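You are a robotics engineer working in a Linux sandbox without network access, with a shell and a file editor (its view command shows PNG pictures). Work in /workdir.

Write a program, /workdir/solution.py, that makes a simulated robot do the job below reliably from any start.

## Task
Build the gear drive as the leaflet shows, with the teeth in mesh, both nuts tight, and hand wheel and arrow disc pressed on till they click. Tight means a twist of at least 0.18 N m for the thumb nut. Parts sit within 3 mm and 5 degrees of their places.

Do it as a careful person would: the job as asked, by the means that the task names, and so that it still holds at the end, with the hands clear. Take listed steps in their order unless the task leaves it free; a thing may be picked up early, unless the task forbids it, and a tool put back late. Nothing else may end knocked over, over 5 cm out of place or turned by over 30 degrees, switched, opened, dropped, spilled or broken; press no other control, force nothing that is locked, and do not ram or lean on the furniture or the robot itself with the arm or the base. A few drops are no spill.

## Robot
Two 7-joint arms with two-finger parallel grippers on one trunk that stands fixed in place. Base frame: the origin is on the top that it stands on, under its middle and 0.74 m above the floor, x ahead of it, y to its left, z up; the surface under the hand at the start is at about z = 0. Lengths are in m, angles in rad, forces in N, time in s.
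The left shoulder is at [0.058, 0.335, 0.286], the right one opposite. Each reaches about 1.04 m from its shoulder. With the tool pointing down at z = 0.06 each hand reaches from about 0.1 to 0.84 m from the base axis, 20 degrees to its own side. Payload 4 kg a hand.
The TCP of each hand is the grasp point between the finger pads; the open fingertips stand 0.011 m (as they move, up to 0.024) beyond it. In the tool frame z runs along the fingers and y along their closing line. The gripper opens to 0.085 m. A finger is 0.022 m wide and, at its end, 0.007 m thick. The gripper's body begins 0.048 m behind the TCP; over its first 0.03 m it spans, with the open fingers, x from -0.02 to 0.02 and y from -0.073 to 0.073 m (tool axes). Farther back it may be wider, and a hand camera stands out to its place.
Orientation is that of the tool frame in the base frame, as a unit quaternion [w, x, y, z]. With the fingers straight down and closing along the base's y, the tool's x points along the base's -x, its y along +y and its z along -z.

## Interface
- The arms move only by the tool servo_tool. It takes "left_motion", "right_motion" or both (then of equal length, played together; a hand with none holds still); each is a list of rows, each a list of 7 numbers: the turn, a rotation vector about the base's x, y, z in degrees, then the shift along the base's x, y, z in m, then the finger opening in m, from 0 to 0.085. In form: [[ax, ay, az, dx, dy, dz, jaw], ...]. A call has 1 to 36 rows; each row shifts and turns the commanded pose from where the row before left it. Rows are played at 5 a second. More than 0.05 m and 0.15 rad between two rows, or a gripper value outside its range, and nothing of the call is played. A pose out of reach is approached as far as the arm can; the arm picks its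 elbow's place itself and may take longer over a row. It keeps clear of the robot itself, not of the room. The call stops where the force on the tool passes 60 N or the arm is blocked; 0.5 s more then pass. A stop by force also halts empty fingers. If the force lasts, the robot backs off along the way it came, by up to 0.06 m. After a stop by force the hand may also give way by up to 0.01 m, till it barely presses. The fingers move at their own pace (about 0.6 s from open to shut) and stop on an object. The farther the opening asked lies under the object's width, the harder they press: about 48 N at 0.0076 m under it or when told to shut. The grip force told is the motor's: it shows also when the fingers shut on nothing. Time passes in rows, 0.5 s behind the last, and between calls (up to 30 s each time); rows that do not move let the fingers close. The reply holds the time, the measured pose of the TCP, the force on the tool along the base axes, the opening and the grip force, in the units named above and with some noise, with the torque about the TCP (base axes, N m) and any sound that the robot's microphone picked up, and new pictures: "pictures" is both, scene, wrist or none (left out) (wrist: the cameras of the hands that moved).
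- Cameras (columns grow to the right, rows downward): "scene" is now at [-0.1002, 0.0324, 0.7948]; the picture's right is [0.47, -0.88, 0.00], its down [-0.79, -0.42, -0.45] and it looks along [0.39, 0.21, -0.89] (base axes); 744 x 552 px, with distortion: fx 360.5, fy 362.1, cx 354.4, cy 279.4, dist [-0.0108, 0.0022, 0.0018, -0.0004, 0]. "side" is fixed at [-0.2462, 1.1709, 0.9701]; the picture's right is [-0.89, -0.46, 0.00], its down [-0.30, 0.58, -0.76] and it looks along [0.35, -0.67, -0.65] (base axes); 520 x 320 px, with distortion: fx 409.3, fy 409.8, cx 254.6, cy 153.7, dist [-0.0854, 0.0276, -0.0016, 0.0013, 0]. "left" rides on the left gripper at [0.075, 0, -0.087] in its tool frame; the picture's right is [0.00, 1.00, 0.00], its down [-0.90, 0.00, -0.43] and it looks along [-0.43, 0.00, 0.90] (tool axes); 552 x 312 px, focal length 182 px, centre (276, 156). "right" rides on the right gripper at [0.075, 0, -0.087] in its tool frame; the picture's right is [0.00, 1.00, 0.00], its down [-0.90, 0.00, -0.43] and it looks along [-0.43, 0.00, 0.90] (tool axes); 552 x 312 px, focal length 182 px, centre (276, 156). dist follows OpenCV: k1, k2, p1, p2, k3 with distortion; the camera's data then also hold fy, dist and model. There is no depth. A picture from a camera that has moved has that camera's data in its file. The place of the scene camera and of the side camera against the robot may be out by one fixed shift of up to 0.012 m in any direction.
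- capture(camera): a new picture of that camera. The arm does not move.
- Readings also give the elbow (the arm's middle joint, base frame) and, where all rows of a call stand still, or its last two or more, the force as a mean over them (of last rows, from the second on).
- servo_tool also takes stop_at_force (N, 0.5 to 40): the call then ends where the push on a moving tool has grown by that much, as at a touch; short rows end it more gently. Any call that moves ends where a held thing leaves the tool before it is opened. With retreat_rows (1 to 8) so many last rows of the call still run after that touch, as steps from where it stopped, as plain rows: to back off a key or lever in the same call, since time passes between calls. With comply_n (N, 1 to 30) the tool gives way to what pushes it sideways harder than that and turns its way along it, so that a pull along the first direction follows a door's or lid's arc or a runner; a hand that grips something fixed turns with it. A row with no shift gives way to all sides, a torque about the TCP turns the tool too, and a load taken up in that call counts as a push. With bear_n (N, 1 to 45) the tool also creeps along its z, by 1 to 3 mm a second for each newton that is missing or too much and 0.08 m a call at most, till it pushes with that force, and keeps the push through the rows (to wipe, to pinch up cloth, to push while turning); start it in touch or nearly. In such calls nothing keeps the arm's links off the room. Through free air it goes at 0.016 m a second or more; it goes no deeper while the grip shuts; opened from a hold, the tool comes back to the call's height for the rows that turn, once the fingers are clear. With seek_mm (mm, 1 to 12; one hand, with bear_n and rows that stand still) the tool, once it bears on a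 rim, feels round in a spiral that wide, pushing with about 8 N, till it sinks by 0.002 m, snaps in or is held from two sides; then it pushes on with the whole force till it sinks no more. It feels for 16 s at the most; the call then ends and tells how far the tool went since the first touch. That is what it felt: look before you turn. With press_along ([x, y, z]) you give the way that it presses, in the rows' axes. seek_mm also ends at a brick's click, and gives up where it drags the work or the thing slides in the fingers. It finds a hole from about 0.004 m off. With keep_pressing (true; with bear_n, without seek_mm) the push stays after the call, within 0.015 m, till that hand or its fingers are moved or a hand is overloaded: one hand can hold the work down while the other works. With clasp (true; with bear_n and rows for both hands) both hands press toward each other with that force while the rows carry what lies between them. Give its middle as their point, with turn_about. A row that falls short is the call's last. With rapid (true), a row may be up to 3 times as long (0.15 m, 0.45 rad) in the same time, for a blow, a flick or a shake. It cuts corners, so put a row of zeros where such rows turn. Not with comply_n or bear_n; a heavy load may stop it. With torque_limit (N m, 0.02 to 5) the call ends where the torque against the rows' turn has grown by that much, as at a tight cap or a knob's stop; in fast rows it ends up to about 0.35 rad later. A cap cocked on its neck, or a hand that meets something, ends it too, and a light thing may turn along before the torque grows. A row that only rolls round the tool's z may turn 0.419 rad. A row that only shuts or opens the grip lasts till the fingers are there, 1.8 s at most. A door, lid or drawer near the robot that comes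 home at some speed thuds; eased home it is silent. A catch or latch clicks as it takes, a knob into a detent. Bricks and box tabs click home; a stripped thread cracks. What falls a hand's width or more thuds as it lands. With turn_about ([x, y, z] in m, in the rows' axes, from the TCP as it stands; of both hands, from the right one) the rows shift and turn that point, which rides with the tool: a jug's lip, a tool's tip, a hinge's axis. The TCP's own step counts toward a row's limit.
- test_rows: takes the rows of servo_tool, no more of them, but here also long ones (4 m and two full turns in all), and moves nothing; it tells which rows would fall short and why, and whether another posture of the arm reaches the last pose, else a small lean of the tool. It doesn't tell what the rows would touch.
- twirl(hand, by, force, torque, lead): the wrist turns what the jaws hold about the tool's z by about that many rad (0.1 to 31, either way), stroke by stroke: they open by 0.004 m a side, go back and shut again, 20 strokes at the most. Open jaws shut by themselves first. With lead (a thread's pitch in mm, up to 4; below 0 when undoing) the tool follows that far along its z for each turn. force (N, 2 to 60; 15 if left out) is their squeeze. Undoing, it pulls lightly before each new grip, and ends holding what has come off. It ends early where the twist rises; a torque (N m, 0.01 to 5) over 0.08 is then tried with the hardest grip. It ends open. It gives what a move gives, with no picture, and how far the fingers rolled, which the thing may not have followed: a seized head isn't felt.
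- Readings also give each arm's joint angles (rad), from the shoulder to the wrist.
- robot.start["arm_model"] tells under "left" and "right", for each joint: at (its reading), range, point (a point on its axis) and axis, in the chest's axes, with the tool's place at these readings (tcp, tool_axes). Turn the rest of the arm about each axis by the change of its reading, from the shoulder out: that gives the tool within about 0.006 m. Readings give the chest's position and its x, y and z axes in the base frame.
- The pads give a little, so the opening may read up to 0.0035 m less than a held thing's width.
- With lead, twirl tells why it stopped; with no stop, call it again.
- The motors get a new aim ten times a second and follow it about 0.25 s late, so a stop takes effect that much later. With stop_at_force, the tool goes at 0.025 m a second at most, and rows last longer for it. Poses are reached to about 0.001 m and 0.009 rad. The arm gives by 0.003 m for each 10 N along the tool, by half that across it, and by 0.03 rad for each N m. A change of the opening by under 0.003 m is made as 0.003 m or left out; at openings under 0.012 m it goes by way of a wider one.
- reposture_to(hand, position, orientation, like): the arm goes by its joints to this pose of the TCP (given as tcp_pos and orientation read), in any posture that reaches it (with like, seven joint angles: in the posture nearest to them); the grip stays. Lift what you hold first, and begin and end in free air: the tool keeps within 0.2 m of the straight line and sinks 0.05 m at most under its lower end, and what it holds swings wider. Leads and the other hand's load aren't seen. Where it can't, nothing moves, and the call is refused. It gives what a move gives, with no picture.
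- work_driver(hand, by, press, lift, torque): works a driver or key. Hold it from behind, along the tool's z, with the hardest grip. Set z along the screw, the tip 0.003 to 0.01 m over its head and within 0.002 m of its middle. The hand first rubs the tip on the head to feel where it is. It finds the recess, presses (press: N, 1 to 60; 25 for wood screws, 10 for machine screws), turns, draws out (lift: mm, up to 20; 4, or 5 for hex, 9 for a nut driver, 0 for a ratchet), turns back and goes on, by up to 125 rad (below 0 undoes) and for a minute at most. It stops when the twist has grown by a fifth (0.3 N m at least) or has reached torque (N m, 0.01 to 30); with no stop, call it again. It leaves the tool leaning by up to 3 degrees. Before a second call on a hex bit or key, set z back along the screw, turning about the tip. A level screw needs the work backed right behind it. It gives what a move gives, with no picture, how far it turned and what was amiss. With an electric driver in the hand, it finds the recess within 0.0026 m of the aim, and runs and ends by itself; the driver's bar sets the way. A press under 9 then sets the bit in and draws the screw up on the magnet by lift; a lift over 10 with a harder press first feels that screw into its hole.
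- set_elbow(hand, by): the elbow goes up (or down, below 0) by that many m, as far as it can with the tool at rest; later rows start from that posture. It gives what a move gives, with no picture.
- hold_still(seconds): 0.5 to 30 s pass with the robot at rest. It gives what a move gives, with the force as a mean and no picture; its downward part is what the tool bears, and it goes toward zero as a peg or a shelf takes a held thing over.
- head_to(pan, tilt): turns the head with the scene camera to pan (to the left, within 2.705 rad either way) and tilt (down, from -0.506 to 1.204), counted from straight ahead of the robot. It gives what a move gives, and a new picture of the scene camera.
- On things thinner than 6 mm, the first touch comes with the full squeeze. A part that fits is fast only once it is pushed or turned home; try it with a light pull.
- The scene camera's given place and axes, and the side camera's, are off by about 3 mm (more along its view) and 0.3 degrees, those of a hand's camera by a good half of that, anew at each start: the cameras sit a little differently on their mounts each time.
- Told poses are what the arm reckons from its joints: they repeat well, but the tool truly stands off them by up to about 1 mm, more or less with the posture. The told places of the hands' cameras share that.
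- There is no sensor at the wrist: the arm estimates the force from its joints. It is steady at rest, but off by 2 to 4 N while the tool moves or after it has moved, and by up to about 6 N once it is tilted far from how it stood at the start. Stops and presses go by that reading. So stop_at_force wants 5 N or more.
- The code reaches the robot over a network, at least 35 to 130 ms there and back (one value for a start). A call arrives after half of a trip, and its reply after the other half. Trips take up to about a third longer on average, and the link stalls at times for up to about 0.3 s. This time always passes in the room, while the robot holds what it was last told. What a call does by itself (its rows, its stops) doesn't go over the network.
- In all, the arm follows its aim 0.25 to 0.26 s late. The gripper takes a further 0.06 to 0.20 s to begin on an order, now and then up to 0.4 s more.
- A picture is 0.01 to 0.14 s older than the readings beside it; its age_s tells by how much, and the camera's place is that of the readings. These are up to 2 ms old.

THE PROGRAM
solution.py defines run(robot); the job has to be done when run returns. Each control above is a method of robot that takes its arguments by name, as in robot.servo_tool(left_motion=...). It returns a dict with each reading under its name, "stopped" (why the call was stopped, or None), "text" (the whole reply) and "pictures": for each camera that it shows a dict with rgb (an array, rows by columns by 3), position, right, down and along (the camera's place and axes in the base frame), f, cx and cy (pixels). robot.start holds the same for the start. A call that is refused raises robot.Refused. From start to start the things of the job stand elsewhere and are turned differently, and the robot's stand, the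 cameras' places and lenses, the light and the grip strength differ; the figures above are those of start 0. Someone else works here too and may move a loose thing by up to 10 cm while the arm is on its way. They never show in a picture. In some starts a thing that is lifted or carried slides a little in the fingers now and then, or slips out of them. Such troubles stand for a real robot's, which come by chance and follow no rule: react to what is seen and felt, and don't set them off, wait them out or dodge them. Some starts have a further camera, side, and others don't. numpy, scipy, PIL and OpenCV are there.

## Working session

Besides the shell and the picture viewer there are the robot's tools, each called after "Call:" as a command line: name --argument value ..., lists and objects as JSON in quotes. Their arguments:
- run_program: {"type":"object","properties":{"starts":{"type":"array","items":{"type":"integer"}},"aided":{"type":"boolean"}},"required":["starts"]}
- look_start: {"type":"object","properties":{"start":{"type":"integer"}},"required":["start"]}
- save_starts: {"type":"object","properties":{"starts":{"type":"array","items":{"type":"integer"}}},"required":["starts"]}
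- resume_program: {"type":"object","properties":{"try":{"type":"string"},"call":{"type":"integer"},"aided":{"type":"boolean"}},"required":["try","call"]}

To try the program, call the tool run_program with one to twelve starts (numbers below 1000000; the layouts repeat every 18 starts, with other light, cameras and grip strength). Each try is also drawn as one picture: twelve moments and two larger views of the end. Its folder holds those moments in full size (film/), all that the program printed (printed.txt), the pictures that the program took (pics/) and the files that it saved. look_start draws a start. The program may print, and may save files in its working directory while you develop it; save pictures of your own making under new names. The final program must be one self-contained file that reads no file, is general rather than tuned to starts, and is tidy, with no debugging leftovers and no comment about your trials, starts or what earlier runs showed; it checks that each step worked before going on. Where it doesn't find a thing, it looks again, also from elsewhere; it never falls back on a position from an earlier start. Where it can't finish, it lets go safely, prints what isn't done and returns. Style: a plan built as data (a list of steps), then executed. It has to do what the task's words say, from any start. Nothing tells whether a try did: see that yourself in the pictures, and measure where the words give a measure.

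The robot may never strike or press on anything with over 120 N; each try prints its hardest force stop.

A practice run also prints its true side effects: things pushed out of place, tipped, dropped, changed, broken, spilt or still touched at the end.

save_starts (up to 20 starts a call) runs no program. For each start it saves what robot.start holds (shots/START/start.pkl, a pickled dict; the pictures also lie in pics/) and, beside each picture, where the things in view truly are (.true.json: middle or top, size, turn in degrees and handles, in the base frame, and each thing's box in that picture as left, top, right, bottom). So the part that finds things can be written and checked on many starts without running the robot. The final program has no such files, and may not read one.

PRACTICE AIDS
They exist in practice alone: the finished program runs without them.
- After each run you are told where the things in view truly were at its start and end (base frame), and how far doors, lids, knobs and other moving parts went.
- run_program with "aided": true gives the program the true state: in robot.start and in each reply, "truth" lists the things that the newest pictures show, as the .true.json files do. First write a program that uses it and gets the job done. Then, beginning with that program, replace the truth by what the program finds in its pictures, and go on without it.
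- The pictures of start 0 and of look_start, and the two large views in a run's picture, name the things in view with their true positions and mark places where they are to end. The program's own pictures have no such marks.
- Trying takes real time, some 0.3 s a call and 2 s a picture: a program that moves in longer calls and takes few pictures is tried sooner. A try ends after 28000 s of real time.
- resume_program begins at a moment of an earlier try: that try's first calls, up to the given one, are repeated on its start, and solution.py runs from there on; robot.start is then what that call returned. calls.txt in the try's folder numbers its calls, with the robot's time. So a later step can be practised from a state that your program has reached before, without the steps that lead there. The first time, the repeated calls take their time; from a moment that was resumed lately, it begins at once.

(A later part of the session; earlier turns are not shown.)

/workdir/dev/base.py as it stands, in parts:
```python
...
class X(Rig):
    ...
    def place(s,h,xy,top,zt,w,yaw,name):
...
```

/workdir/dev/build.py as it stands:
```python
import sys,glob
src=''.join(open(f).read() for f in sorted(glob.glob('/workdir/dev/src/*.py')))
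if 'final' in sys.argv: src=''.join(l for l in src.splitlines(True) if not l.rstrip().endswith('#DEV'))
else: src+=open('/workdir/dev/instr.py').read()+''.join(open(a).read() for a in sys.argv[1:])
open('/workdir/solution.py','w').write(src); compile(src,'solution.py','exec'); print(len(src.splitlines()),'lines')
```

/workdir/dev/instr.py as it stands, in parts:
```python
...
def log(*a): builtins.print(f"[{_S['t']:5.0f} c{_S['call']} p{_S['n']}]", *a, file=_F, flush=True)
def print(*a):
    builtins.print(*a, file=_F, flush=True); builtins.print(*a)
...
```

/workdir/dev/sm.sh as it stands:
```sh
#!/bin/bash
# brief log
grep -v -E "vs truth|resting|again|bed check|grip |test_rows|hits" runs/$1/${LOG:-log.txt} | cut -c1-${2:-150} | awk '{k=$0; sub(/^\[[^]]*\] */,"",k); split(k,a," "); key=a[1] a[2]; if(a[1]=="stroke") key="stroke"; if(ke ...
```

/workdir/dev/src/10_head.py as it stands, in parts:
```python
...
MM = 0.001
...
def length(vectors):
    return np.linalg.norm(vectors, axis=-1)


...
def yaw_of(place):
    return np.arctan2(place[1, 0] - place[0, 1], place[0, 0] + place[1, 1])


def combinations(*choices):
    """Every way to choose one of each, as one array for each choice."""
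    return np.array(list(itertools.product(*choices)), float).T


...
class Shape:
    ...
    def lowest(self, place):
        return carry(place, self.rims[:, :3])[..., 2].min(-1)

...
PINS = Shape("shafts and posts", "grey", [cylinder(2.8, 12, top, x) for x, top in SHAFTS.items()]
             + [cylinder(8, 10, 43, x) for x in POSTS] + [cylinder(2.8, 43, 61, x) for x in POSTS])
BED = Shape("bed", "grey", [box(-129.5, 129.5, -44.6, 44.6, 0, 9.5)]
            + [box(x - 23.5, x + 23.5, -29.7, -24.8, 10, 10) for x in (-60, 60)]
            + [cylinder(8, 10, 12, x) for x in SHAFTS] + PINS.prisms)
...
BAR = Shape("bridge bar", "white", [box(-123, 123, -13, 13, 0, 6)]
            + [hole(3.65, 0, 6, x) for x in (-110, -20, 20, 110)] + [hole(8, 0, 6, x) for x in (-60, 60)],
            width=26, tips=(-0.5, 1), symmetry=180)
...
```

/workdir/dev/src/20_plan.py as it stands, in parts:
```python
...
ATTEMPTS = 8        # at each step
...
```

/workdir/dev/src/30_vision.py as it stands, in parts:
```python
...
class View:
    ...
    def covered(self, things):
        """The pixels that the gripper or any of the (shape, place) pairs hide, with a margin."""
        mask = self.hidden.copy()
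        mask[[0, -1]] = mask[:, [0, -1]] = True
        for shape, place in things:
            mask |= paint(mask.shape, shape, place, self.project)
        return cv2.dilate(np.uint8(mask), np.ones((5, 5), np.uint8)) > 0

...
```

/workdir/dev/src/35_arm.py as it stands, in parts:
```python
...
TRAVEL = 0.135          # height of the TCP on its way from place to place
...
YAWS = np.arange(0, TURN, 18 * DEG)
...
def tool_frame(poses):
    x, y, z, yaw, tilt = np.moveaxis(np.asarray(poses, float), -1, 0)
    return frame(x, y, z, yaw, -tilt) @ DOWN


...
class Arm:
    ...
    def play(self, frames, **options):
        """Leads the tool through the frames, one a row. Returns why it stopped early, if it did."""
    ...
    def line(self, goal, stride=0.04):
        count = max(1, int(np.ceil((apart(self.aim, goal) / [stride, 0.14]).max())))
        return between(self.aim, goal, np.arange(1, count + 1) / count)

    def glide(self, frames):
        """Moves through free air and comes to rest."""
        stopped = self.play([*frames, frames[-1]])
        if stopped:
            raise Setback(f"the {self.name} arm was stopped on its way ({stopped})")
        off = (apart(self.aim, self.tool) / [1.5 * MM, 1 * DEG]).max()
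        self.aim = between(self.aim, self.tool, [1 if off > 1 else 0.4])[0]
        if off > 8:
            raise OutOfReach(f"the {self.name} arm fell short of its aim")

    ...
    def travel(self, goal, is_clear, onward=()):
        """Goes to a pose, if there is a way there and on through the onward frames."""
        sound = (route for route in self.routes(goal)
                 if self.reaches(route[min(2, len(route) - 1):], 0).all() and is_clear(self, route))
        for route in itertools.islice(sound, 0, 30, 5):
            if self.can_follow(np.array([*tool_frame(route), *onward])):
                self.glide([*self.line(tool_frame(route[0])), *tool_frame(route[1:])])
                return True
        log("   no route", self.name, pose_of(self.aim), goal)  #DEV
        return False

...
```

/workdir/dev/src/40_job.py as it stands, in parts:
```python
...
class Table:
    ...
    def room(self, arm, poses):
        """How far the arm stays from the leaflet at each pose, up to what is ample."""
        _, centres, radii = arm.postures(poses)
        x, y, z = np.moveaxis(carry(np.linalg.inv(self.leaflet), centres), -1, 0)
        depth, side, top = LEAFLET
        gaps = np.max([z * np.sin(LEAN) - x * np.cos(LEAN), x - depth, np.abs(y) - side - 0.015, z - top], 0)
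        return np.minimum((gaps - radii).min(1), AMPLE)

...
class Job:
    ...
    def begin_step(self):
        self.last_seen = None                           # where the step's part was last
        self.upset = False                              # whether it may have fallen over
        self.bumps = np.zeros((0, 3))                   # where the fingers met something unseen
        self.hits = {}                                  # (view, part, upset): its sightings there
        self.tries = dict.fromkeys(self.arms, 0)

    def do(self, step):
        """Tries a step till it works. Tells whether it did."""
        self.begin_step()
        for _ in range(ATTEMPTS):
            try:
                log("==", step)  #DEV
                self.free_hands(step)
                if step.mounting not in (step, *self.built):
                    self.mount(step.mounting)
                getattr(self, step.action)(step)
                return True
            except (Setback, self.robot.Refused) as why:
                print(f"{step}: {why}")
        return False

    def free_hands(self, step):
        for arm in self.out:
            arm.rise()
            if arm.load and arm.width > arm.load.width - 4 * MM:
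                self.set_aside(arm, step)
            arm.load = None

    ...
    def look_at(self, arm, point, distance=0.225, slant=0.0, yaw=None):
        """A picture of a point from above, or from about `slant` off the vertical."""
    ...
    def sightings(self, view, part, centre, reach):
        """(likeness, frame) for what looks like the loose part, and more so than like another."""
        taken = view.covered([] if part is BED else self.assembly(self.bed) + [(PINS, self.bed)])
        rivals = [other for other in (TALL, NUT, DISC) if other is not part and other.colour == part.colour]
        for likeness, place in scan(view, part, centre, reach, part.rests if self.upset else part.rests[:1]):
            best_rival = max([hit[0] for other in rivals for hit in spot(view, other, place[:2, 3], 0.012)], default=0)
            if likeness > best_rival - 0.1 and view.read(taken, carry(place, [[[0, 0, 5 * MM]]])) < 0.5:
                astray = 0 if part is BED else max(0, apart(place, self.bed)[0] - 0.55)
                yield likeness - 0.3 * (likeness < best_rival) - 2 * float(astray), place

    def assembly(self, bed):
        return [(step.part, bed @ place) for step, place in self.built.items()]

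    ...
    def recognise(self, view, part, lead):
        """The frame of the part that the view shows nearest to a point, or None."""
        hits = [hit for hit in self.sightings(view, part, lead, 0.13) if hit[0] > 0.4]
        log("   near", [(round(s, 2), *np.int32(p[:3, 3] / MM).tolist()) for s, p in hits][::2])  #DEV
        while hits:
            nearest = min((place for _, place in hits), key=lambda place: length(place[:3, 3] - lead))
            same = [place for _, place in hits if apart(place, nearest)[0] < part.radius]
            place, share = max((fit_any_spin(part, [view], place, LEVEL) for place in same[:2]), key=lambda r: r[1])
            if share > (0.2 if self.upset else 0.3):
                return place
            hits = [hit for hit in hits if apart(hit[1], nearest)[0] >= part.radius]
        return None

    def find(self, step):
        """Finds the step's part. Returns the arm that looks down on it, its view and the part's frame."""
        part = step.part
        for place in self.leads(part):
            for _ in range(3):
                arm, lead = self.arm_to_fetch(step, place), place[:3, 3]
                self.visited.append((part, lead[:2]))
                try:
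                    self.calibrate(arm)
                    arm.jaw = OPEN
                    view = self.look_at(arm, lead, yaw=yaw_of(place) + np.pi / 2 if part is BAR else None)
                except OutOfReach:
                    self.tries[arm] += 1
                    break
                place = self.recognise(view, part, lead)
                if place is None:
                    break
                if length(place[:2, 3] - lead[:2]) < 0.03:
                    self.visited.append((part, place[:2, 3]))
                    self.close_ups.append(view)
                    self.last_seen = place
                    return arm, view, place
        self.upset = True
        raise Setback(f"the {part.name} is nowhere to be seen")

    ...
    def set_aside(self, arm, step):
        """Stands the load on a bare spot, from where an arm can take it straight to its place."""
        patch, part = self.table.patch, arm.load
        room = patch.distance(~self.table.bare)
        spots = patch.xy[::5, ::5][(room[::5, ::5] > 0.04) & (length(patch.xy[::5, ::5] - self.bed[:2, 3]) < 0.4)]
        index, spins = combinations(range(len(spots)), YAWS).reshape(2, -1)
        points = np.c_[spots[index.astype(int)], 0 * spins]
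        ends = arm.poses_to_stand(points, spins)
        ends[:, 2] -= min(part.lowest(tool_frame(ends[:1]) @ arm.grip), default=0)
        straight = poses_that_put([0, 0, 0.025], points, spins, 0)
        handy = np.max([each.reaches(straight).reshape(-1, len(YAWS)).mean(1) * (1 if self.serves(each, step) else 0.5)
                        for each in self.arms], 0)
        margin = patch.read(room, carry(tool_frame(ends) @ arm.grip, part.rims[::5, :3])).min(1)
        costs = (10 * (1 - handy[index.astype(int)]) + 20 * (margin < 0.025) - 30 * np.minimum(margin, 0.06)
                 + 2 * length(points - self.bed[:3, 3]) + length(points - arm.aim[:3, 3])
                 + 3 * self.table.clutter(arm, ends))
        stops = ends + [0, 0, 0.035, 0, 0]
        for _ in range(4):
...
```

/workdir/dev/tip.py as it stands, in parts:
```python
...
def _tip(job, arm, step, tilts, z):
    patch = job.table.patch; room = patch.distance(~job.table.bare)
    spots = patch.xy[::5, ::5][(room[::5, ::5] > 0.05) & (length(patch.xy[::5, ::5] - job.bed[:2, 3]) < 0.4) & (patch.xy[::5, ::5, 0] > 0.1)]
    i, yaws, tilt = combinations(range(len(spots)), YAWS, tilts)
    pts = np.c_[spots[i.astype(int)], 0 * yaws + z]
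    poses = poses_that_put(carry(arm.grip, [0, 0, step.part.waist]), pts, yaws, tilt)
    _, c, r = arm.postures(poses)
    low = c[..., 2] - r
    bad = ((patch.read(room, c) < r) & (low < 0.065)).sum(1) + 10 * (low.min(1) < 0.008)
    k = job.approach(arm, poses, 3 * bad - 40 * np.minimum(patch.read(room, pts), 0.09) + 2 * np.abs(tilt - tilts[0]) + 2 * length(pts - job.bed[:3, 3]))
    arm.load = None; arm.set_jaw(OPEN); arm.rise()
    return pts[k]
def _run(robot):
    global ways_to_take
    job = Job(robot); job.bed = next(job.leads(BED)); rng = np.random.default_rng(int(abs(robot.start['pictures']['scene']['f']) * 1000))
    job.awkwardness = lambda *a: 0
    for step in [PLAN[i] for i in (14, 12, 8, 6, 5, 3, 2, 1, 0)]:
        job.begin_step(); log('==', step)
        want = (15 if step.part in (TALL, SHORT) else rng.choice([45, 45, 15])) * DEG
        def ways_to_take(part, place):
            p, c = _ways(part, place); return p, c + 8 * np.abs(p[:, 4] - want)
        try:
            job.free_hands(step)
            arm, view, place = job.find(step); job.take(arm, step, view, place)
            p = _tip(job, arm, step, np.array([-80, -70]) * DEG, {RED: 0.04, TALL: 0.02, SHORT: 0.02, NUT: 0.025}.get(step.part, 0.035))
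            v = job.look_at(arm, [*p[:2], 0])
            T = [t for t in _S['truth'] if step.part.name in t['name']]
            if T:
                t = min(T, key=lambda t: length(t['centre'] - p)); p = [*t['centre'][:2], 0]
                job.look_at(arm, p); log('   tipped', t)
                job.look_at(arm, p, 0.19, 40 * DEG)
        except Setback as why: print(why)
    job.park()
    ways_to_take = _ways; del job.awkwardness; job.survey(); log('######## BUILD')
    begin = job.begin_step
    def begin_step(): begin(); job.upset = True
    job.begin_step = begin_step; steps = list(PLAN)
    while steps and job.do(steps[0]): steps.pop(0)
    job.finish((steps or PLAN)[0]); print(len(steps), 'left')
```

View /workdir/runs/021_start41/film.png

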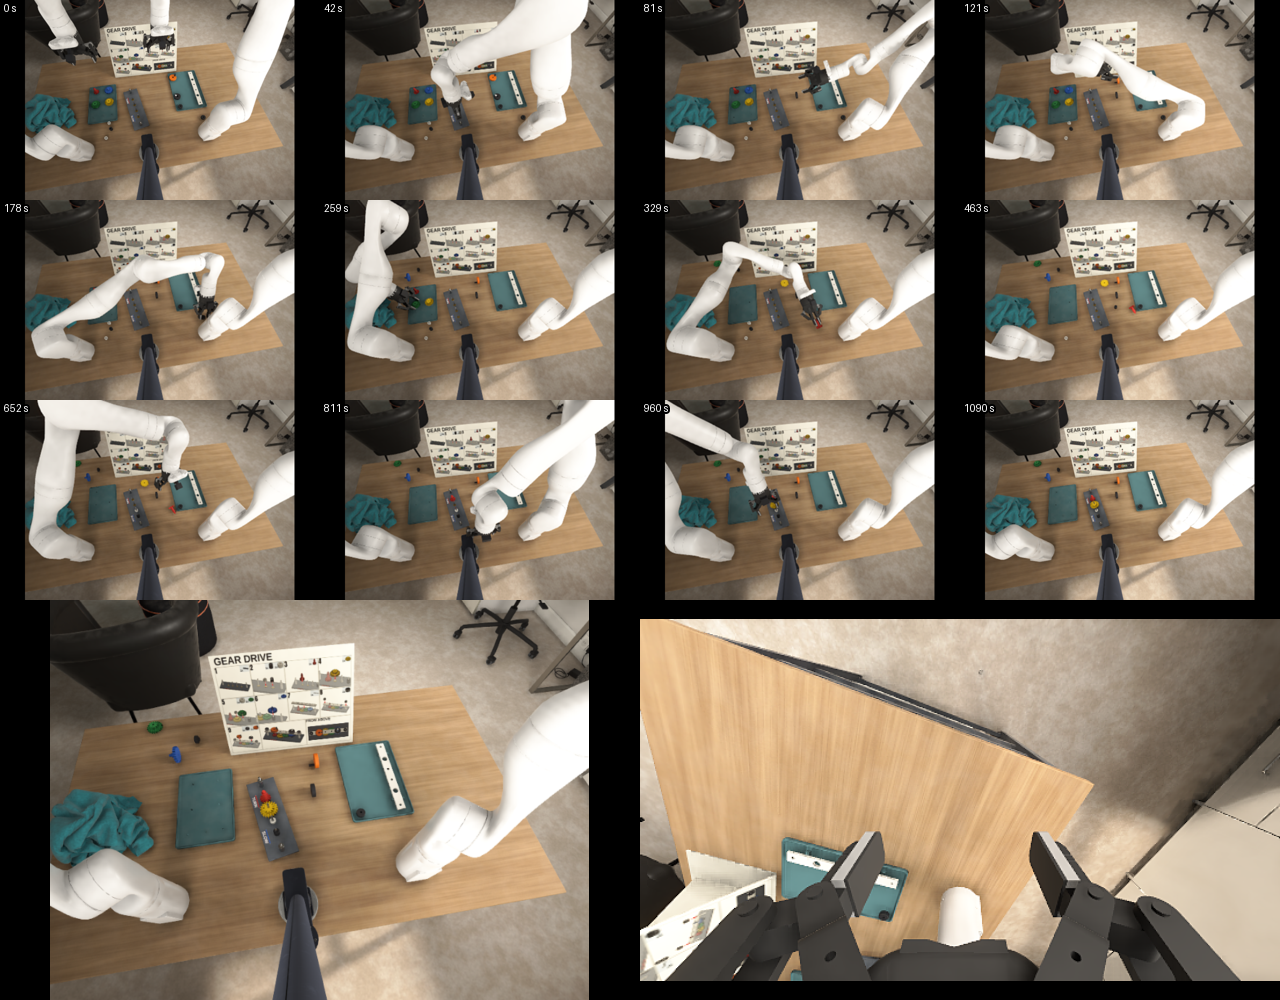

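```bash
cd /workdir && python - <<'E'
import sys; sys.path.insert(0,'dev'); from ed import *
# guarded descent
sub('''    def glide(self, frames):
        """Moves through free air and comes to rest."""
        stopped = self.play([*frames, frames[-1]])
''','''    def glide(self, frames, **options):
        """Moves through free air and comes to rest."""
        stopped = self.play([*frames, frames[-1]], **options)
''')
sub('''        """Goes to a pose, if there is a way there and on through the onward frames."""
''','''        """Goes to a pose, if there is a way there and on through the onward frames. Sinks to it gently."""
''')
sub('''                self.glide([*self.line(tool_frame(route[0])), *tool_frame(route[1:])])
                return True
''','''                aloft = np.flatnonzero(route[:, 2] > TRAVEL - 0.02).max(initial=0) + 1
                self.glide([*self.line(tool_frame(route[0])), *tool_frame(route[1:aloft])])
                if aloft < len(route):
                    self.glide(self.line(tool_frame(goal), 5 * MM), stop_at_force=12)
                return True
''')
# set_aside with little room
sub('''        spots = patch.xy[::5, ::5][(room[::5, ::5] > 0.04) & (length(patch.xy[::5, ::5] - self.bed[:2, 3]) < 0.4)]
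        index, spins = combinations(range(len(spots)), YAWS).reshape(2, -1)
''','''        nearby = np.where(length(patch.xy - self.bed[:2, 3]) < 0.4, room, -1)[::5, ::5]
        spots = patch.xy[::5, ::5][nearby >= min(0.04, 0.7 * nearby.max())]
        index, spins = combinations(range(len(spots)), YAWS)
''')
sub('''        ends[:, 2] -= min(part.lowest(tool_frame(ends[:1]) @ arm.grip), default=0)
''','''        ends[:, 2] -= part.lowest(tool_frame(ends[0]) @ arm.grip)
''')
# false sightings on the bed
sub('''        taken = view.covered([] if part is BED else self.assembly(self.bed) + [(PINS, self.bed)])
''','''        taken = view.covered([] if part is BED else [(PINS if self.upset else BED, self.bed), *self.assembly(self.bed)])
''')
# attempts
sub('''        for _ in range(ATTEMPTS):
            try:
                log("==", step)  #DEV
                self.free_hands(step)
''','''        for attempt in range(ATTEMPTS):
            try:
                log("==", step)  #DEV
                if attempt % 3 == 0:
                    self.last_seen = None       # it may have been something else
                self.free_hands(step)
''')
sub('''            except (Setback, self.robot.Refused) as why:
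                print(f"{step}: {why}")
''','''            except Exception as why:
                if not isinstance(why, (Setback, self.robot.Refused)): print("UNEXPECTED", traceback.format_exc())  #DEV
                print(f"{step}: {why}")
''')
sub('''            except (Setback, self.robot.Refused) as why:
                print(f"clearing the hands: {why}")
''','''            except Exception as why:
                print(f"clearing the hands: {why}")
''')
# other sides on a repeated look
sub('''        self.tries = dict.fromkeys(self.arms, 0)
''','''        self.misses = 0                                 # looks that did not show the part
        self.tries = dict.fromkeys(self.arms, 0)
''')
sub('''                    view = self.look_at(arm, lead, yaw=yaw_of(place) + np.pi / 2 if part is BAR else None)
''','''                    side = yaw_of(place) + np.pi * (0.5 + self.misses) if part is BAR else 2.4 * self.misses or None
                    view = self.look_at(arm, lead, yaw=side)
''')
sub('''                if place is None:
                    break
''','''                if place is None:
                    self.misses += 1
                    break
''')
sub('''            nearest = min((place for _, place in hits), key=lambda place: length(place[:3, 3] - lead))
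''','''            _, nearest = min(hits, key=lambda hit: length(hit[1][:3, 3] - lead) - 0.3 * min(hit[0], 0.75))
''')
sub('''        """The frame of the part that the view shows nearest to a point, or None."""''','''        """The frame of the part that the view shows plainly and near a point, or None."""''')
E
python dev/build.py
```

```text
1682 lines
```

```bash
cd /workdir && sed -i 's/(room\[::5, ::5\] > 0.05)/(room[::5, ::5] > 0.04)/; s/3 \* bad - 40/30 * bad - 40/; s/(14, 12, 8, 6, 5, 3, 2, 1, 0)\]/rng.permutation([14, 12, 8, 6, 5, 3, 2])[:5]]/' dev/tip.py && python dev/build.py dev/tip.py
```

```text
1724 lines
```

Call:
run_program --starts '[7,29,45,48,50,52]' --aided true

```text
start 7: the program ran to its end; ended at 3858 s after 916 calls; force stops 0; side effects: gd wheel on the floor; picture: runs/022_start7/film.png
truly, at the start (base frame, m): gear drive bed middle [0.253, 0.032, 0.031], turned -174.0 degrees; red pinion middle [0.365, 0.28, 0.03], turned -90.0 degrees; yellow double gear middle [0.28, 0.2, 0.015], turned -90.0 degrees; green double gear middle [0.275, 0.282, 0.015], turned -90.0 degrees; blue gear middle [0.365, 0.202, 0.02], turned -90.0 degrees; short spacer middle [0.142, 0.276, 0.005], turned -31.0 degrees; short spacer middle [0.028, 0.203, 0.005], turned -151.0 degrees; tall spacer middle [0.181, 0.215, 0.015], turned 31.0 degrees; bridge bar middle [0.295, -0.346, 0.016], turned 0.0 degrees; thumb nut middle [0.055, -0.22, 0.008], turned 81.0 degrees; thumb nut middle [0.185, -0.261, 0.013], turned 94.0 degrees; orange hand wheel middle [0.39, -0.275, 0.02], turned 113.0 degrees; black arrow disc middle [0.301, -0.286, 0.011], turned -54.0 degrees; gear drive leaflet middle [0.529, 0.031, 0.133], turned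 -90.0 degrees; fittings tray middle [0.295, -0.29, 0.007], turned -90.0 degrees; gear tray middle [0.28, 0.24, 0.006], turned -90.0 degrees
truly, at the end (base frame, m): gear drive bed middle [0.253, 0.032, 0.031], turned -174.0 degrees; red pinion middle [0.312, 0.038, 0.037], turned 0.0 degrees; yellow double gear middle [0.273, 0.034, 0.022], turned -26.0 degrees; green double gear middle [0.233, 0.03, 0.032], turned -10.0 degrees; blue gear middle [0.193, 0.025, 0.047], turned -73.0 degrees; short spacer middle [0.273, 0.034, 0.036], turned -114.0 degrees; tall spacer middle [0.193, 0.025, 0.022], turned 37.0 degrees; bridge bar middle [0.252, 0.031, 0.046], turned 7.0 degrees; thumb nut middle [0.362, 0.044, 0.056], turned 18.0 degrees; thumb nut middle [0.143, 0.019, 0.056], turned 98.0 degrees; orange hand wheel middle [0.816, -2.331, -0.725], turned 162.0 degrees; black arrow disc middle [0.53, -0.27, 0.006], turned -105.0 degrees; teal t-shirt middle [0.242, 0.538, 0.044], its own corners (two of the hem, then the upper outer ends) [[0.148, 0.53, 0.003], [0.252, 0.556, 0.002], [0.161, 0.409, 0.012], [0.173, 0.597, 0.001]], the middle of its top edge [0.352, 0.506, 0.005], 12% lying open
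the fingers did not close on the thumb nut
the right arm cannot get there
mount the hand wheel at -60 mm: the hand wheel is nowhere to be seen
mount the hand wheel at -60 mm: the hand wheel is nowhere to be seen
mount the hand wheel at -60 mm: the hand wheel is nowhere to be seen
mount the hand wheel at -60 mm: the hand wheel is nowhere to be seen
mount the hand wheel at -60 mm: the hand wheel is nowhere to be seen
mount the hand wheel at -60 mm: the hand wheel is nowhere to be seen
mount the hand wheel at -60 mm: the hand wheel is nowhere to be seen
mount the hand wheel at -60 mm: the hand wheel is nowhere to be seen
4 left

start 29: the program ran to its end; ended at 3229 s after 1239 calls; force stops 0; side effects: none; picture: runs/022_start29/film.png
truly, at the start (base frame, m): gear drive bed middle [0.271, 0.047, 0.031], turned 0.0 degrees; red pinion middle [0.415, 0.38, 0.03], turned -90.0 degrees; yellow double gear middle [0.33, 0.3, 0.015], turned -90.0 degrees; green double gear middle [0.325, 0.382, 0.015], turned -90.0 degrees; blue gear middle [0.415, 0.302, 0.02], turned -90.0 degrees; short spacer middle [0.232, 0.316, 0.01], turned -9.0 degrees; short spacer middle [0.172, 0.38, 0.005], turned -118.0 degrees; tall spacer middle [0.111, 0.271, 0.01], turned -83.0 degrees; bridge bar middle [0.345, -0.246, 0.016], turned 0.0 degrees; thumb nut middle [0.131, -0.152, 0.008], turned -109.0 degrees; thumb nut middle [0.085, -0.207, 0.008], turned -52.0 degrees; orange hand wheel middle [0.425, -0.155, 0.02], turned -90.0 degrees; black arrow disc middle [0.302, -0.151, 0.011], turned -82.0 degrees; gear drive leaflet middle [0.595, 0.08, 0.133], turned -90.0 degrees; gear tray middle [0.33, 0.34, 0.006], turned -90.0 degrees; fittings tray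 middle [0.345, -0.19, 0.007], turned -90.0 degrees
truly, at the end (base frame, m): 
the right arm was stopped on its way (stopped in row 23 (right hand): the force on the tool changed by as much as was asked; the commanded pose now lies on the row's line, as far along as the tool got)
mount the arrow disc at +60 mm: no arm can bring the arrow disc to its place
mount the arrow disc at +60 mm: no arm can bring the arrow disc to its place
mount the arrow disc at +60 mm: no arm can bring the arrow disc to its place
mount the arrow disc at +60 mm: no arm can bring the arrow disc to its place
mount the arrow disc at +60 mm: no arm can bring the arrow disc to its place
mount the arrow disc at +60 mm: no arm can bring the arrow disc to its place
mount the arrow disc at +60 mm: no arm can bring the arrow disc to its place
mount the arrow disc at +60 mm: no arm can bring the arrow disc to its place
2 left

start 45: the program ran to its end; ended at 2689 s after 1137 calls; force stops 0; side effects: none; picture: runs/022_start45/film.png
truly, at the start (base frame, m): gear drive bed middle [0.196, 0.069, 0.031], turned 171.0 degrees; red pinion middle [0.365, 0.33, 0.03], turned -90.0 degrees; yellow double gear middle [0.28, 0.25, 0.015], turned -90.0 degrees; green double gear middle [0.275, 0.332, 0.015], turned -90.0 degrees; blue gear middle [0.365, 0.252, 0.02], turned -90.0 degrees; short spacer middle [0.18, 0.262, 0.01], turned -73.0 degrees; short spacer middle [0.01, 0.252, 0.005], turned -113.0 degrees; tall spacer middle [0.112, 0.213, 0.01], turned -132.0 degrees; bridge bar middle [0.295, -0.296, 0.016], turned 0.0 degrees; thumb nut middle [0.045, -0.18, 0.008], turned 156.0 degrees; thumb nut middle [0.176, -0.253, 0.013], turned -70.0 degrees; orange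 hand wheel middle [0.385, -0.219, 0.02], turned 31.0 degrees; black arrow disc middle [0.283, -0.205, 0.011], turned -90.0 degrees; gear drive leaflet middle [0.553, 0.029, 0.133], turned -89.0 degrees; gear tray middle [0.28, 0.29, 0.006], turned -90.0 degrees; teal t-shirt middle [0.242, 0.588, 0.044], its own corners (two of the hem, then the upper outer ends) [[0.148, 0.58, 0.003], [0.252, 0.606, 0.002], [0.161, 0.459, 0.012], [0.173, 0.647, 0.001]], the middle of its top edge [0.352, 0.556, 0.005], 12% lying open
truly, at the end (base frame, m): gear drive bed middle [0.172, 0.079, 0.031], turned 173.0 degrees; red pinion middle [0.232, 0.072, 0.037], turned 24.0 degrees; yellow double gear middle [0.192, 0.076, 0.022], turned -97.0 degrees; green double gear middle [0.153, 0.081, 0.032], turned 29.0 degrees; blue gear middle [0.112, 0.086, 0.047], turned -154.0 degrees; short spacer middle [0.153, 0.081, 0.017], turned -62.0 degrees; short spacer middle [0.192, 0.076, 0.036], turned -65.0 degrees; tall spacer middle [0.113, 0.086, 0.022], turned -138.0 degrees; bridge bar middle [0.173, 0.079, 0.046], turned -7.0 degrees; thumb nut middle [0.281, 0.066, 0.056], turned 93.0 degrees; thumb nut middle [0.063, 0.091, 0.056], turned -80.0 degrees; orange hand wheel middle [0.232, 0.072, 0.067], turned 173.0 degrees; black arrow disc middle [0.112, 0.086, 0.058], turned 174.0 degrees; teal t-shirt middle [0.243, 0.588, 0.042], its own corners (two of the hem, then the upper outer ends) [[0.148, 0.58, 0.003], [0.252, 0.606, 0.002], [0.163, 0.457, 0.012], [0.173, 0.647, 0.001]], the middle of its top edge [0.352, 0.556, 0.005], 12% lying open
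the right arm cannot get there
mount the short spacer at +20 mm: no arm can bring the short spacer to its place
mount the short spacer at +20 mm: the short spacer is not where it was
mount the red pinion at -60 mm: the left arm was stopped on its way (stopped in row 5 (left hand): the arm was blocked (hand on something outside); the commanded pose is now the measured one)
mount the green double gear at +20 mm: the left arm was stopped on its way (stopped in row 5 (left hand): the force on the tool changed by as much as was asked; the commanded pose now lies on the row's line, as far along as the tool got)
mount the blue gear at +60 mm: the right arm fell short of its aim
mount the blue gear at +60 mm: the fingers met something beside the blue gear
mount the blue gear at +60 mm: the bed has moved
mount the bridge bar at +0 mm: no arm can bring the bridge bar to its place
0 left

start 48: the program ran to its end; ended at 1754 s after 743 calls; force stops 0; side effects: none; picture: runs/022_start48/film.png
truly, at the start (base frame, m): gear drive bed middle [0.306, -0.159, 0.031], turned 7.0 degrees; red pinion middle [0.415, 0.23, 0.03], turned -90.0 degrees; yellow double gear middle [0.33, 0.15, 0.015], turned -90.0 degrees; green double gear middle [0.325, 0.232, 0.015], turned -90.0 degrees; blue gear middle [0.415, 0.152, 0.02], turned -90.0 degrees; short spacer middle [0.155, 0.124, 0.005], turned -162.0 degrees; short spacer middle [0.125, 0.222, 0.005], turned 139.0 degrees; tall spacer middle [0.081, 0.167, 0.01], turned -28.0 degrees; bridge bar middle [0.345, -0.396, 0.016], turned 0.0 degrees; thumb nut middle [0.113, -0.252, 0.008], turned 138.0 degrees; thumb nut middle [0.24, -0.293, 0.013], turned 101.0 degrees; orange hand wheel middle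 [0.408, -0.329, 0.02], turned 49.0 degrees; black arrow disc middle [0.324, -0.271, 0.011], turned 138.0 degrees; gear drive leaflet middle [0.599, -0.051, 0.133], turned -91.0 degrees; gear tray middle [0.33, 0.19, 0.006], turned -90.0 degrees; fittings tray middle [0.345, -0.34, 0.007], turned -90.0 degrees
truly, at the end (base frame, m): gear drive bed middle [0.306, -0.158, 0.031], turned 6.0 degrees; red pinion middle [0.247, -0.165, 0.037], turned -149.0 degrees; yellow double gear middle [0.286, -0.16, 0.022], turned 10.0 degrees; green double gear middle [0.326, -0.156, 0.032], turned 130.0 degrees; blue gear middle [0.366, -0.151, 0.047], turned -68.0 degrees; short spacer middle [0.286, -0.16, 0.036], turned 171.0 degrees; short spacer middle [0.326, -0.156, 0.017], turned -143.0 degrees; tall spacer middle [0.366, -0.152, 0.022], turned -4.0 degrees; bridge bar middle [0.306, -0.157, 0.046], turned 6.0 degrees; thumb nut middle [0.197, -0.17, 0.056], turned 53.0 degrees; thumb nut middle [0.415, -0.146, 0.056], turned -41.0 degrees; orange hand wheel middle [0.247, -0.165, 0.067], turned 7.0 degrees; black arrow disc middle [0.366, -0.151, 0.058], turned 7.0 degrees; teal t-shirt middle [0.292, 0.488, 0.044], its own corners (two of the hem, then the upper outer ends) [[0.198, 0.48, 0.003], [0.302, 0.506, 0.002], [0.211, 0.359, 0.012], [0.223, 0.547, 0.001]], the middle of its top edge [0.402, 0.456, 0.005], 12% lying open
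mount the short spacer at +20 mm: the short spacer is not where it was
mount the hand wheel at -60 mm: the hand wheel is not where it was
0 left

start 50: the program ran to its end; ended at 1638 s after 810 calls; force stops 0; side effects: none; picture: runs/022_start50/film.png
truly, at the start (base frame, m): gear drive bed middle [0.326, 0.012, 0.031], turned 9.0 degrees; red pinion middle [0.415, 0.28, 0.03], turned -90.0 degrees; yellow double gear middle [0.33, 0.2, 0.015], turned -90.0 degrees; green double gear middle [0.325, 0.282, 0.015], turned -90.0 degrees; blue gear middle [0.415, 0.202, 0.02], turned -90.0 degrees; short spacer middle [0.051, 0.163, 0.005], turned -32.0 degrees; short spacer middle [0.228, 0.257, 0.01], turned 137.0 degrees; tall spacer middle [0.164, 0.171, 0.01], turned 30.0 degrees; bridge bar middle [0.345, -0.346, 0.016], turned 0.0 degrees; thumb nut middle [0.191, -0.214, 0.008], turned -147.0 degrees; thumb nut middle [0.237, -0.3, 0.013], turned 9.0 degrees; orange hand wheel middle [0.364, -0.245, 0.02], turned 13.0 degrees; black arrow disc middle [0.286, -0.226, 0.011], turned 79.0 degrees; gear drive leaflet middle [0.599, -0.075, 0.133], turned -90.0 degrees; fittings tray middle [0.345, -0.29, 0.007], turned -90.0 degrees; gear tray middle [0.33, 0.24, 0.006], turned -90.0 degrees
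truly, at the end (base frame, m): gear drive bed middle [0.326, 0.012, 0.031], turned 9.0 degrees; red pinion middle [0.266, 0.003, 0.037], turned 58.0 degrees; yellow double gear middle [0.306, 0.009, 0.022], turned -74.0 degrees; green double gear middle [0.345, 0.016, 0.032], turned 5.0 degrees; blue gear middle [0.385, 0.021, 0.047], turned -43.0 degrees; short spacer middle [0.346, 0.015, 0.017], turned 146.0 degrees; tall spacer middle [0.385, 0.022, 0.022], turned 23.0 degrees; bridge bar middle [0.326, 0.012, 0.046], turned 9.0 degrees; thumb nut middle [0.217, -0.005, 0.056], turned 5.0 degrees; thumb nut middle [0.434, 0.03, 0.056], turned 17.0 degrees; orange hand wheel middle [0.266, 0.003, 0.067], turned 8.0 degrees; black arrow disc middle [0.385, 0.021, 0.058], turned 9.0 degrees; teal t-shirt middle [0.292, 0.538, 0.043], its own corners (two of the hem, then the upper outer ends) [[0.198, 0.53, 0.003], [0.302, 0.556, 0.002], [0.211, 0.409, 0.012], [0.223, 0.597, 0.001]], the middle of its top edge [0.402, 0.506, 0.005], 12% lying open
the left arm cannot get there
mount the tall spacer at +60 mm: the right arm was stopped on its way (stopped in row 4 (right hand): the held thing left the tool; the commanded pose is now the measured one)
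0 left

start 52: the program ran to its end; ended at 3216 s after 590 calls; force stops 0; side effects: gd blue on the floor; picture: runs/022_start52/film.png
truly, at the start (base frame, m): gear drive bed middle [0.317, 0.247, 0.031], turned -61.0 degrees; red pinion middle [0.633, 0.4, 0.03], turned -135.0 degrees; yellow double gear middle [0.516, 0.403, 0.015], turned -135.0 degrees; green double gear middle [0.571, 0.465, 0.015], turned -135.0 degrees; blue gear middle [0.578, 0.344, 0.02], turned -135.0 degrees; short spacer middle [0.496, 0.541, 0.01], turned -35.0 degrees; short spacer middle [0.336, 0.538, 0.005], turned -140.0 degrees; tall spacer middle [0.348, 0.619, 0.01], turned -176.0 degrees; bridge bar middle [0.141, 0.006, 0.016], turned -45.0 degrees; thumb nut middle [0.06, 0.192, 0.008], turned 125.0 degrees; thumb nut middle [0.158, 0.164, 0.013], turned 18.0 degrees; orange hand wheel middle [0.262, 0.014, 0.02], turned -135.0 degrees; black arrow disc middle [0.171, 0.085, 0.011], turned -50.0 degrees; gear drive leaflet middle [0.548, 0.06, 0.133], turned -135.0 degrees; fittings tray middle [0.18, 0.046, 0.007], turned -135.0 degrees; gear tray middle [0.544, 0.431, 0.006], turned -135.0 degrees
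truly, at the end (base frame, m): gear drive bed middle [0.317, 0.247, 0.031], turned -61.0 degrees; red pinion middle [0.289, 0.3, 0.037], turned -91.0 degrees; yellow double gear middle [0.308, 0.265, 0.022], turned -62.0 degrees; green double gear middle [0.327, 0.23, 0.032], turned -79.0 degrees; blue gear middle [-0.582, 1.521, -0.725], turned -137.0 degrees; short spacer middle [0.308, 0.265, 0.036], turned -60.0 degrees; short spacer middle [0.327, 0.23, 0.017], turned -94.0 degrees; tall spacer middle [0.347, 0.195, 0.022], turned 177.0 degrees; bridge bar middle [0.141, 0.006, 0.016], turned -45.0 degrees; thumb nut middle [0.297, 0.455, 0.013], turned -144.0 degrees; thumb nut middle [0.158, 0.164, 0.013], turned 18.0 degrees; orange hand wheel middle [0.25, 0.472, 0.024], turned -140.0 degrees; black arrow disc middle [0.487, 0.266, 0.006], turned 103.0 degrees
the left arm cannot get there
mount the blue gear at +60 mm: the blue gear is nowhere to be seen
mount the blue gear at +60 mm: the blue gear is nowhere to be seen
mount the blue gear at +60 mm: the blue gear is nowhere to be seen
mount the blue gear at +60 mm: the blue gear is nowhere to be seen
mount the blue gear at +60 mm: the blue gear is nowhere to be seen
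mount the blue gear at +60 mm: the blue gear is nowhere to be seen
mount the blue gear at +60 mm: the blue gear is nowhere to be seen
mount the blue gear at +60 mm: the blue gear is nowhere to be seen
10 left
```

```bash
cd /workdir && grep -l UNEXPECTED runs/022*/log.txt; grep tipped runs/022_start45/log.txt | cut -c1-170; dev/sm.sh 022_start45 150 | sed -n '/BUILD/,$p' | grep -v -E "attitude|near|stroke|inspect|lowered|elbow" | grep -v -E " (120\. |1[3-6][0-9]\.[0-9 ])\] " | head -120
```

```text
[  115 c74 p16]    tipped {'name': 'yellow double gear', 'centre': [0.24, -0.067, 0.01], 'size': [0.054, 0.054, 0.019], 'yaw': 3.0, 'tilt': 180, 'foot_top_z': [0.0, 0.019
[  166 c101 p22]    tipped {'name': 'green double gear', 'centre': [0.399, 0.12, 0.027], 'size': [0.054, 0.054, 0.019], 'yaw': 0.0, 'tilt': 90, 'foot_top_z': [-0.01, 0.06
[  316 c178 p44]    tipped {'name': 'blue gear', 'centre': [0.501, 0.338, 0.013], 'size': [0.054, 0.054, 0.029], 'yaw': -151.0, 'tilt': 140, 'foot_top_z': [-0.022, 0.048]
[  358 c204 p50]    tipped {'name': 'red pinion', 'centre': [0.429, 0.388, 0.012], 'size': [0.034, 0.034, 0.049], 'yaw': -127.0, 'tilt': 108, 'foot_top_z': [-0.019, 0.042
[  371 c213 p54] ######## BUILD
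[  371 c213 p54] == mount the short spacer at +20 mm
[  416 c218 p55]    at left [252.  735.9 124.6] [108. -25.] cost 1.75 room 0.033
[  445 c229 p58]    another way
[  456 c237 p60]    another way
[  464 c244 p62]    another way
[  471 c251 p64]    another way
[  479 c258 p66]    another way
mount the short spacer at +20 mm: no arm can bring the short spacer to its place
[  481 c259 p66] == mount the short spacer at +20 mm
[  487 c265 p68]    another way
[  494 c272 p70]    another way
[  502 c279 p72]    another way
[  568 c297 p78]    leaflet [ 154.5 -445. ] 44.69070802020421
[  600 c306 p80]    at left [328.5 657.6  68. ] [228.4  25. ] cost 16.15 room 0.035
mount the short spacer at +20 mm: the short spacer is not where it was
[  600 c307 p81] == mount the short spacer at +20 mm
[  624 c319 p86]    leaflet [324. 525.] 47.841975893423744
[  650 c321 p86]    at left [130.1 490.6 272.4] [252.   0.] cost 0.14 room 0.035
[  679 c334 p89]    at right [183.1 261.5  65.4] [162.   0.] cost 0.43 room 0.035
[  690 c342 p91]    at right [179.9  72.8  87.8] [531.1   0. ] cost 0.02 room 0.035
[  698 c348 p93] == mount the tall spacer at +60 mm
[  743 c357 p95]    at right [124.5 213.4  63.9] [180.  15.] cost 0.55 room 0.035
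[  753 c365 p97]    at right [139.9  78.9  85.2] [171.1  15. ] cost 0.02 room 0.035
[  761 c371 p99] == mount the red pinion at -60 mm
[  816 c382 p101]    at left [410.1 396.4  66. ] [338.8  15. ] cost 12.25 room 0.004
[  822 c387 p103]    another way
mount the red pinion at -60 mm: the left arm was stopped on its way (stopped in row 5 (left hand): the arm was blocked (hand on something outside); th
[  831 c390 p103] == mount the red pinion at -60 mm
[  840 c394 p103]    at left [182.2 -49.2  79.2] [366.6 -65. ] cost 9.62 room 0.035
[  876 c410 p106]    at right [194.9 -46.3  76.2] [126.2   0. ] cost 0.05 room 0.035
[  887 c418 p108]    at right [255.4  61.1  86.9] [531.9  -0. ] cost 0.13 room 0.035
[  894 c424 p110] == mount the yellow double gear at -20 mm
[  944 c433 p112]    at right [216.6 -65.7  55. ] [357.9  35. ] cost 15.43 room 0.035
[  950 c438 p114]    another way
[  960 c442 p114]    at right [  7.5 175.5  64.3] [  5.6 -65. ] cost 8.30 room 0.035
[  986 c453 p116]    unwinding right [-0.251, 0.517, 1.504, 1.682, -0.522, 1.443, 0.606]
[ 1020 c465 p118]    at left [-83.  181.9  57.1] [348.  25.] cost 16.06 room 0.035
[ 1026 c470 p120]    another way
[ 1036 c473 p120]    at left [379.9   3.9  67.9] [ 42.3 -65. ] cost 7.20 room 0.035
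[ 1058 c486 p123]    at left [354.8 -14.5  69.8] [42. 25.] cost 0.46 room 0.035
[ 1064 c491 p125]    another way
[ 1072 c494 p125]    at left [481.8 -16.3  45.7] [413.3 -64.2] cost 0.80 room 0.035
[ 1085 c500 p126]    unwinding left [-0.243, 0.579, 1.588, 1.681, -0.581, 1.491, 0.668]
[ 1116 c513 p129]    at right [425.   79.2  56.5] [107.1   0. ] cost 0.00 room 0.035
[ 1128 c521 p131]    at right [216.2  67.   83.4] [531.    0.3] cost 0.17 room 0.035
[ 1136 c527 p133] == mount the short spacer at -20 mm
[ 1171 c529 p133]    at right [ 24.3 199.7 124.4] [288. -25.] cost 1.64 room 0.035
[ 1180 c533 p135]    no route right [0.  0.2 0.1 1.9 0.3] [-0.   0.2  0.   3.8 -1. ]
      ... x5
[ 1191 c536 p135]    another way
[ 1218 c549 p137]    at left [-20.  230.6  51.1] [36. 45.] cost 1.50 room 0.035
[ 1232 c557 p139]    at left [214.1  54.5  88.2] [441.3  45. ] cost 1.68 room 0.035
[ 1238 c563 p141] == mount the green double gear at +20 mm
mount the green double gear at +20 mm: the left arm was stopped on its way (stopped in row 5 (left hand): the force on the tool changed by as much as 
[ 1282 c572 p143] == mount the green double gear at +20 mm
[ 1288 c575 p143]    unwinding left [-0.384, 0.337, 1.145, 1.676, -0.314, 1.34, 0.361]
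[ 1314 c586 p145]    at right [399.1 105.3  69.5] [90. 25.] cost 0.69 room 0.035
[ 1320 c591 p147]    another way
[ 1328 c594 p147]    at right [568.7  34.1  44.8] [485.9 -65. ] cost 0.30 room 0.035
[ 1350 c607 p150]    at right [575.2  25.5  56.1] [126.2   0. ] cost 0.00 room 0.035
[ 1363 c615 p152]    at right [176.5  73.2  83. ] [531.1   0.2] cost 0.12 room 0.035
[ 1370 c621 p154] == mount the blue gear at +60 mm
[ 1433 c632 p156]    at left [501.3 340.9  67.4] [ 92.7 -15. ] cost 13.49 room 0.024
[ 1439 c637 p158]    another way
[ 1448 c641 p158]    at left [450.2 118.7  68.7] [87.2 45. ] cost -0.01 room 0.035
[ 1460 c647 p159]    unwinding left [-0.449, 0.304, 1.03, 1.674, -0.264, 1.319, 0.305]
mount the blue gear at +60 mm: the right arm fell short of its aim
[ 1511 c654 p159] == mount the blue gear at +60 mm
[ 1512 c659 p162]    leaflet [ 162. -445.] 40.680003454288446
[ 1570 c668 p164]    at left [459.7 216.9  55.7] [99.7 45. ] cost 7.31 room 0.035
[ 1576 c673 p166]    another way
[ 1584 c676 p166]    at left [409.1 105.9  54.7] [395.8 -65. ] cost -0.02 room 0.035
[ 1628 c693 p169]    at right [405.  103.7  56.5] [111.3   0. ] cost 0.02 room 0.035
mount the blue gear at +60 mm: the fingers met something beside the blue gear
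[ 1632 c696 p170] == mount the blue gear at +60 mm
[ 1657 c706 p172]    at right [405.  103.8  56.5] [165.4   0. ] cost 0.17 room 0.035
[ 1669 c714 p174]    at right [137.   79.4  77.1] [527.8  -0.2] cost 0.07 room 0.035
mount the blue gear at +60 mm: the bed has moved
[ 1669 c715 p175] == mount the blue gear at +60 mm
[ 1670 c716 p175]    no route right [ 0.1  0.1  0.1  2.9 -0. ] [ 0.5  0.2  0.1  2.8 -0. ]
      ... x4
[ 1681 c719 p175]    at right [499.9 225.3  56.7] [216.1  -0.2] cost 0.42 room 0.035
[ 1702 c729 p177]    bed [194.8  73.   -4.1] 171.32954923339327 0.12068332715278444 [np.float32(0.4163788), np.float32(-0.11441589)]
[ 1702 c729 p177]    bed [174.1  77.9  -1.3] 173.32925325694768 0.4396749448970707 [np.float32(1.4696333), np.float32(-0.08694365)]
[ 1719 c742 p181]    calibrated left [-1.   0.2 -0.8] [-0.  0.  0.] share 0.49
[ 1744 c751 p183]    at left [500.2 237.2  57.7] [ 89.8 -15. ] cost 0.52 room 0.035
[ 1758 c759 p185]    at left [115.5  84.2  79.7] [349.7 -14.7] cost 0.32 room 0.035
[ 1764 c765 p187] == mount the bridge bar at +0 mm
[ 1798 c771 p190]    leaflet [153. 441.] -2.8647889756541196
[ 1818 c773 p190]    at left [130.1 490.6 272.4] [252.   0.] cost 0.14 room 0.035
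[ 1825 c776 p191]    at left [450.3 462.7 272.4] [324.   0.] cost 0.32 room 0.035
[ 1831 c779 p192]    at left [416.3  99.  272.4] [306.   0.] cost 0.18 room 0.035
[ 1844 c783 p193]    at left [200.3 112.7 272.4] [324.   0.] cost 0.18 room 0.035
[ 1860 c789 p194]    at right [ 131.4 -490.3  272.1] [108.   0.] cost 0.14 room 0.035
[ 1876 c795 p195]    at left [ 249.9 -327.3  126.1] [262.   0.] cost 1.83 room 0.035
[ 1876 c796 p196]    no route left [ 0.2 -0.3  0.1 -1.7 -0. ] [ 0.2 -0.4  0.1  3.   0. ]
      ... x3
[ 1890 c799 p196]    another way
[ 1903 c802 p196]    at left [ 250.7 -325.9  126.1] [263.3   0. ] cost 1.83 room 0.035
[ 1903 c803 p197]    no route left [ 0.3 -0.3  0.1 -1.7  0. ] [ 0.2 -0.4  0.1  3.   0. ]
      ... x3
[ 1915 c806 p197]    another way
[ 1926 c809 p197]    at left [ 250.8 -326.   126.1] [263.4   0. ] cost 1.83 room 0.035
[ 1926 c810 p198]    no route left [ 0.3 -0.3  0.1 -1.7  0. ] [ 0.2 -0.4  0.1  6.2  0. ]
      ... x3
[ 1940 c813 p198]    another way
[ 1952 c816 p198]    at left [ 250.8 -325.7  126.1] [263.3   0. ] cost 1.84 room 0.035
[ 1952 c817 p199]    no route left [ 0.3 -0.3  0.1 -1.7 -0. ] [ 0.2 -0.4  0.1  3.   0. ]
      ... x3
[ 1965 c820 p199]    another way
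[ 1977 c823 p199]    at left [ 250.7 -325.9  126.1] [263.4   0. ] cost 1.84 room 0.035
[ 1977 c824 p200]    no route left [ 0.3 -0.3  0.1 -1.7 -0. ] [ 0.2 -0.4  0.1  3.   0. ]
      ... x3
[ 1990 c827 p200]    another way
mount the bridge bar at +0 mm: no arm can bring the bridge bar to its place
[ 1990 c827 p200] == mount the bridge bar at +0 mm
[ 2002 c830 p200]    at left [ 250.5 -326.   126.1] [263.5   0. ] cost 1.84 room 0.035
[ 2002 c831 p201]    no route left [ 0.3 -0.3  0.1 -1.7 -0. ] [ 0.2 -0.4  0.1  6.2  0. ]
      ... x3
```

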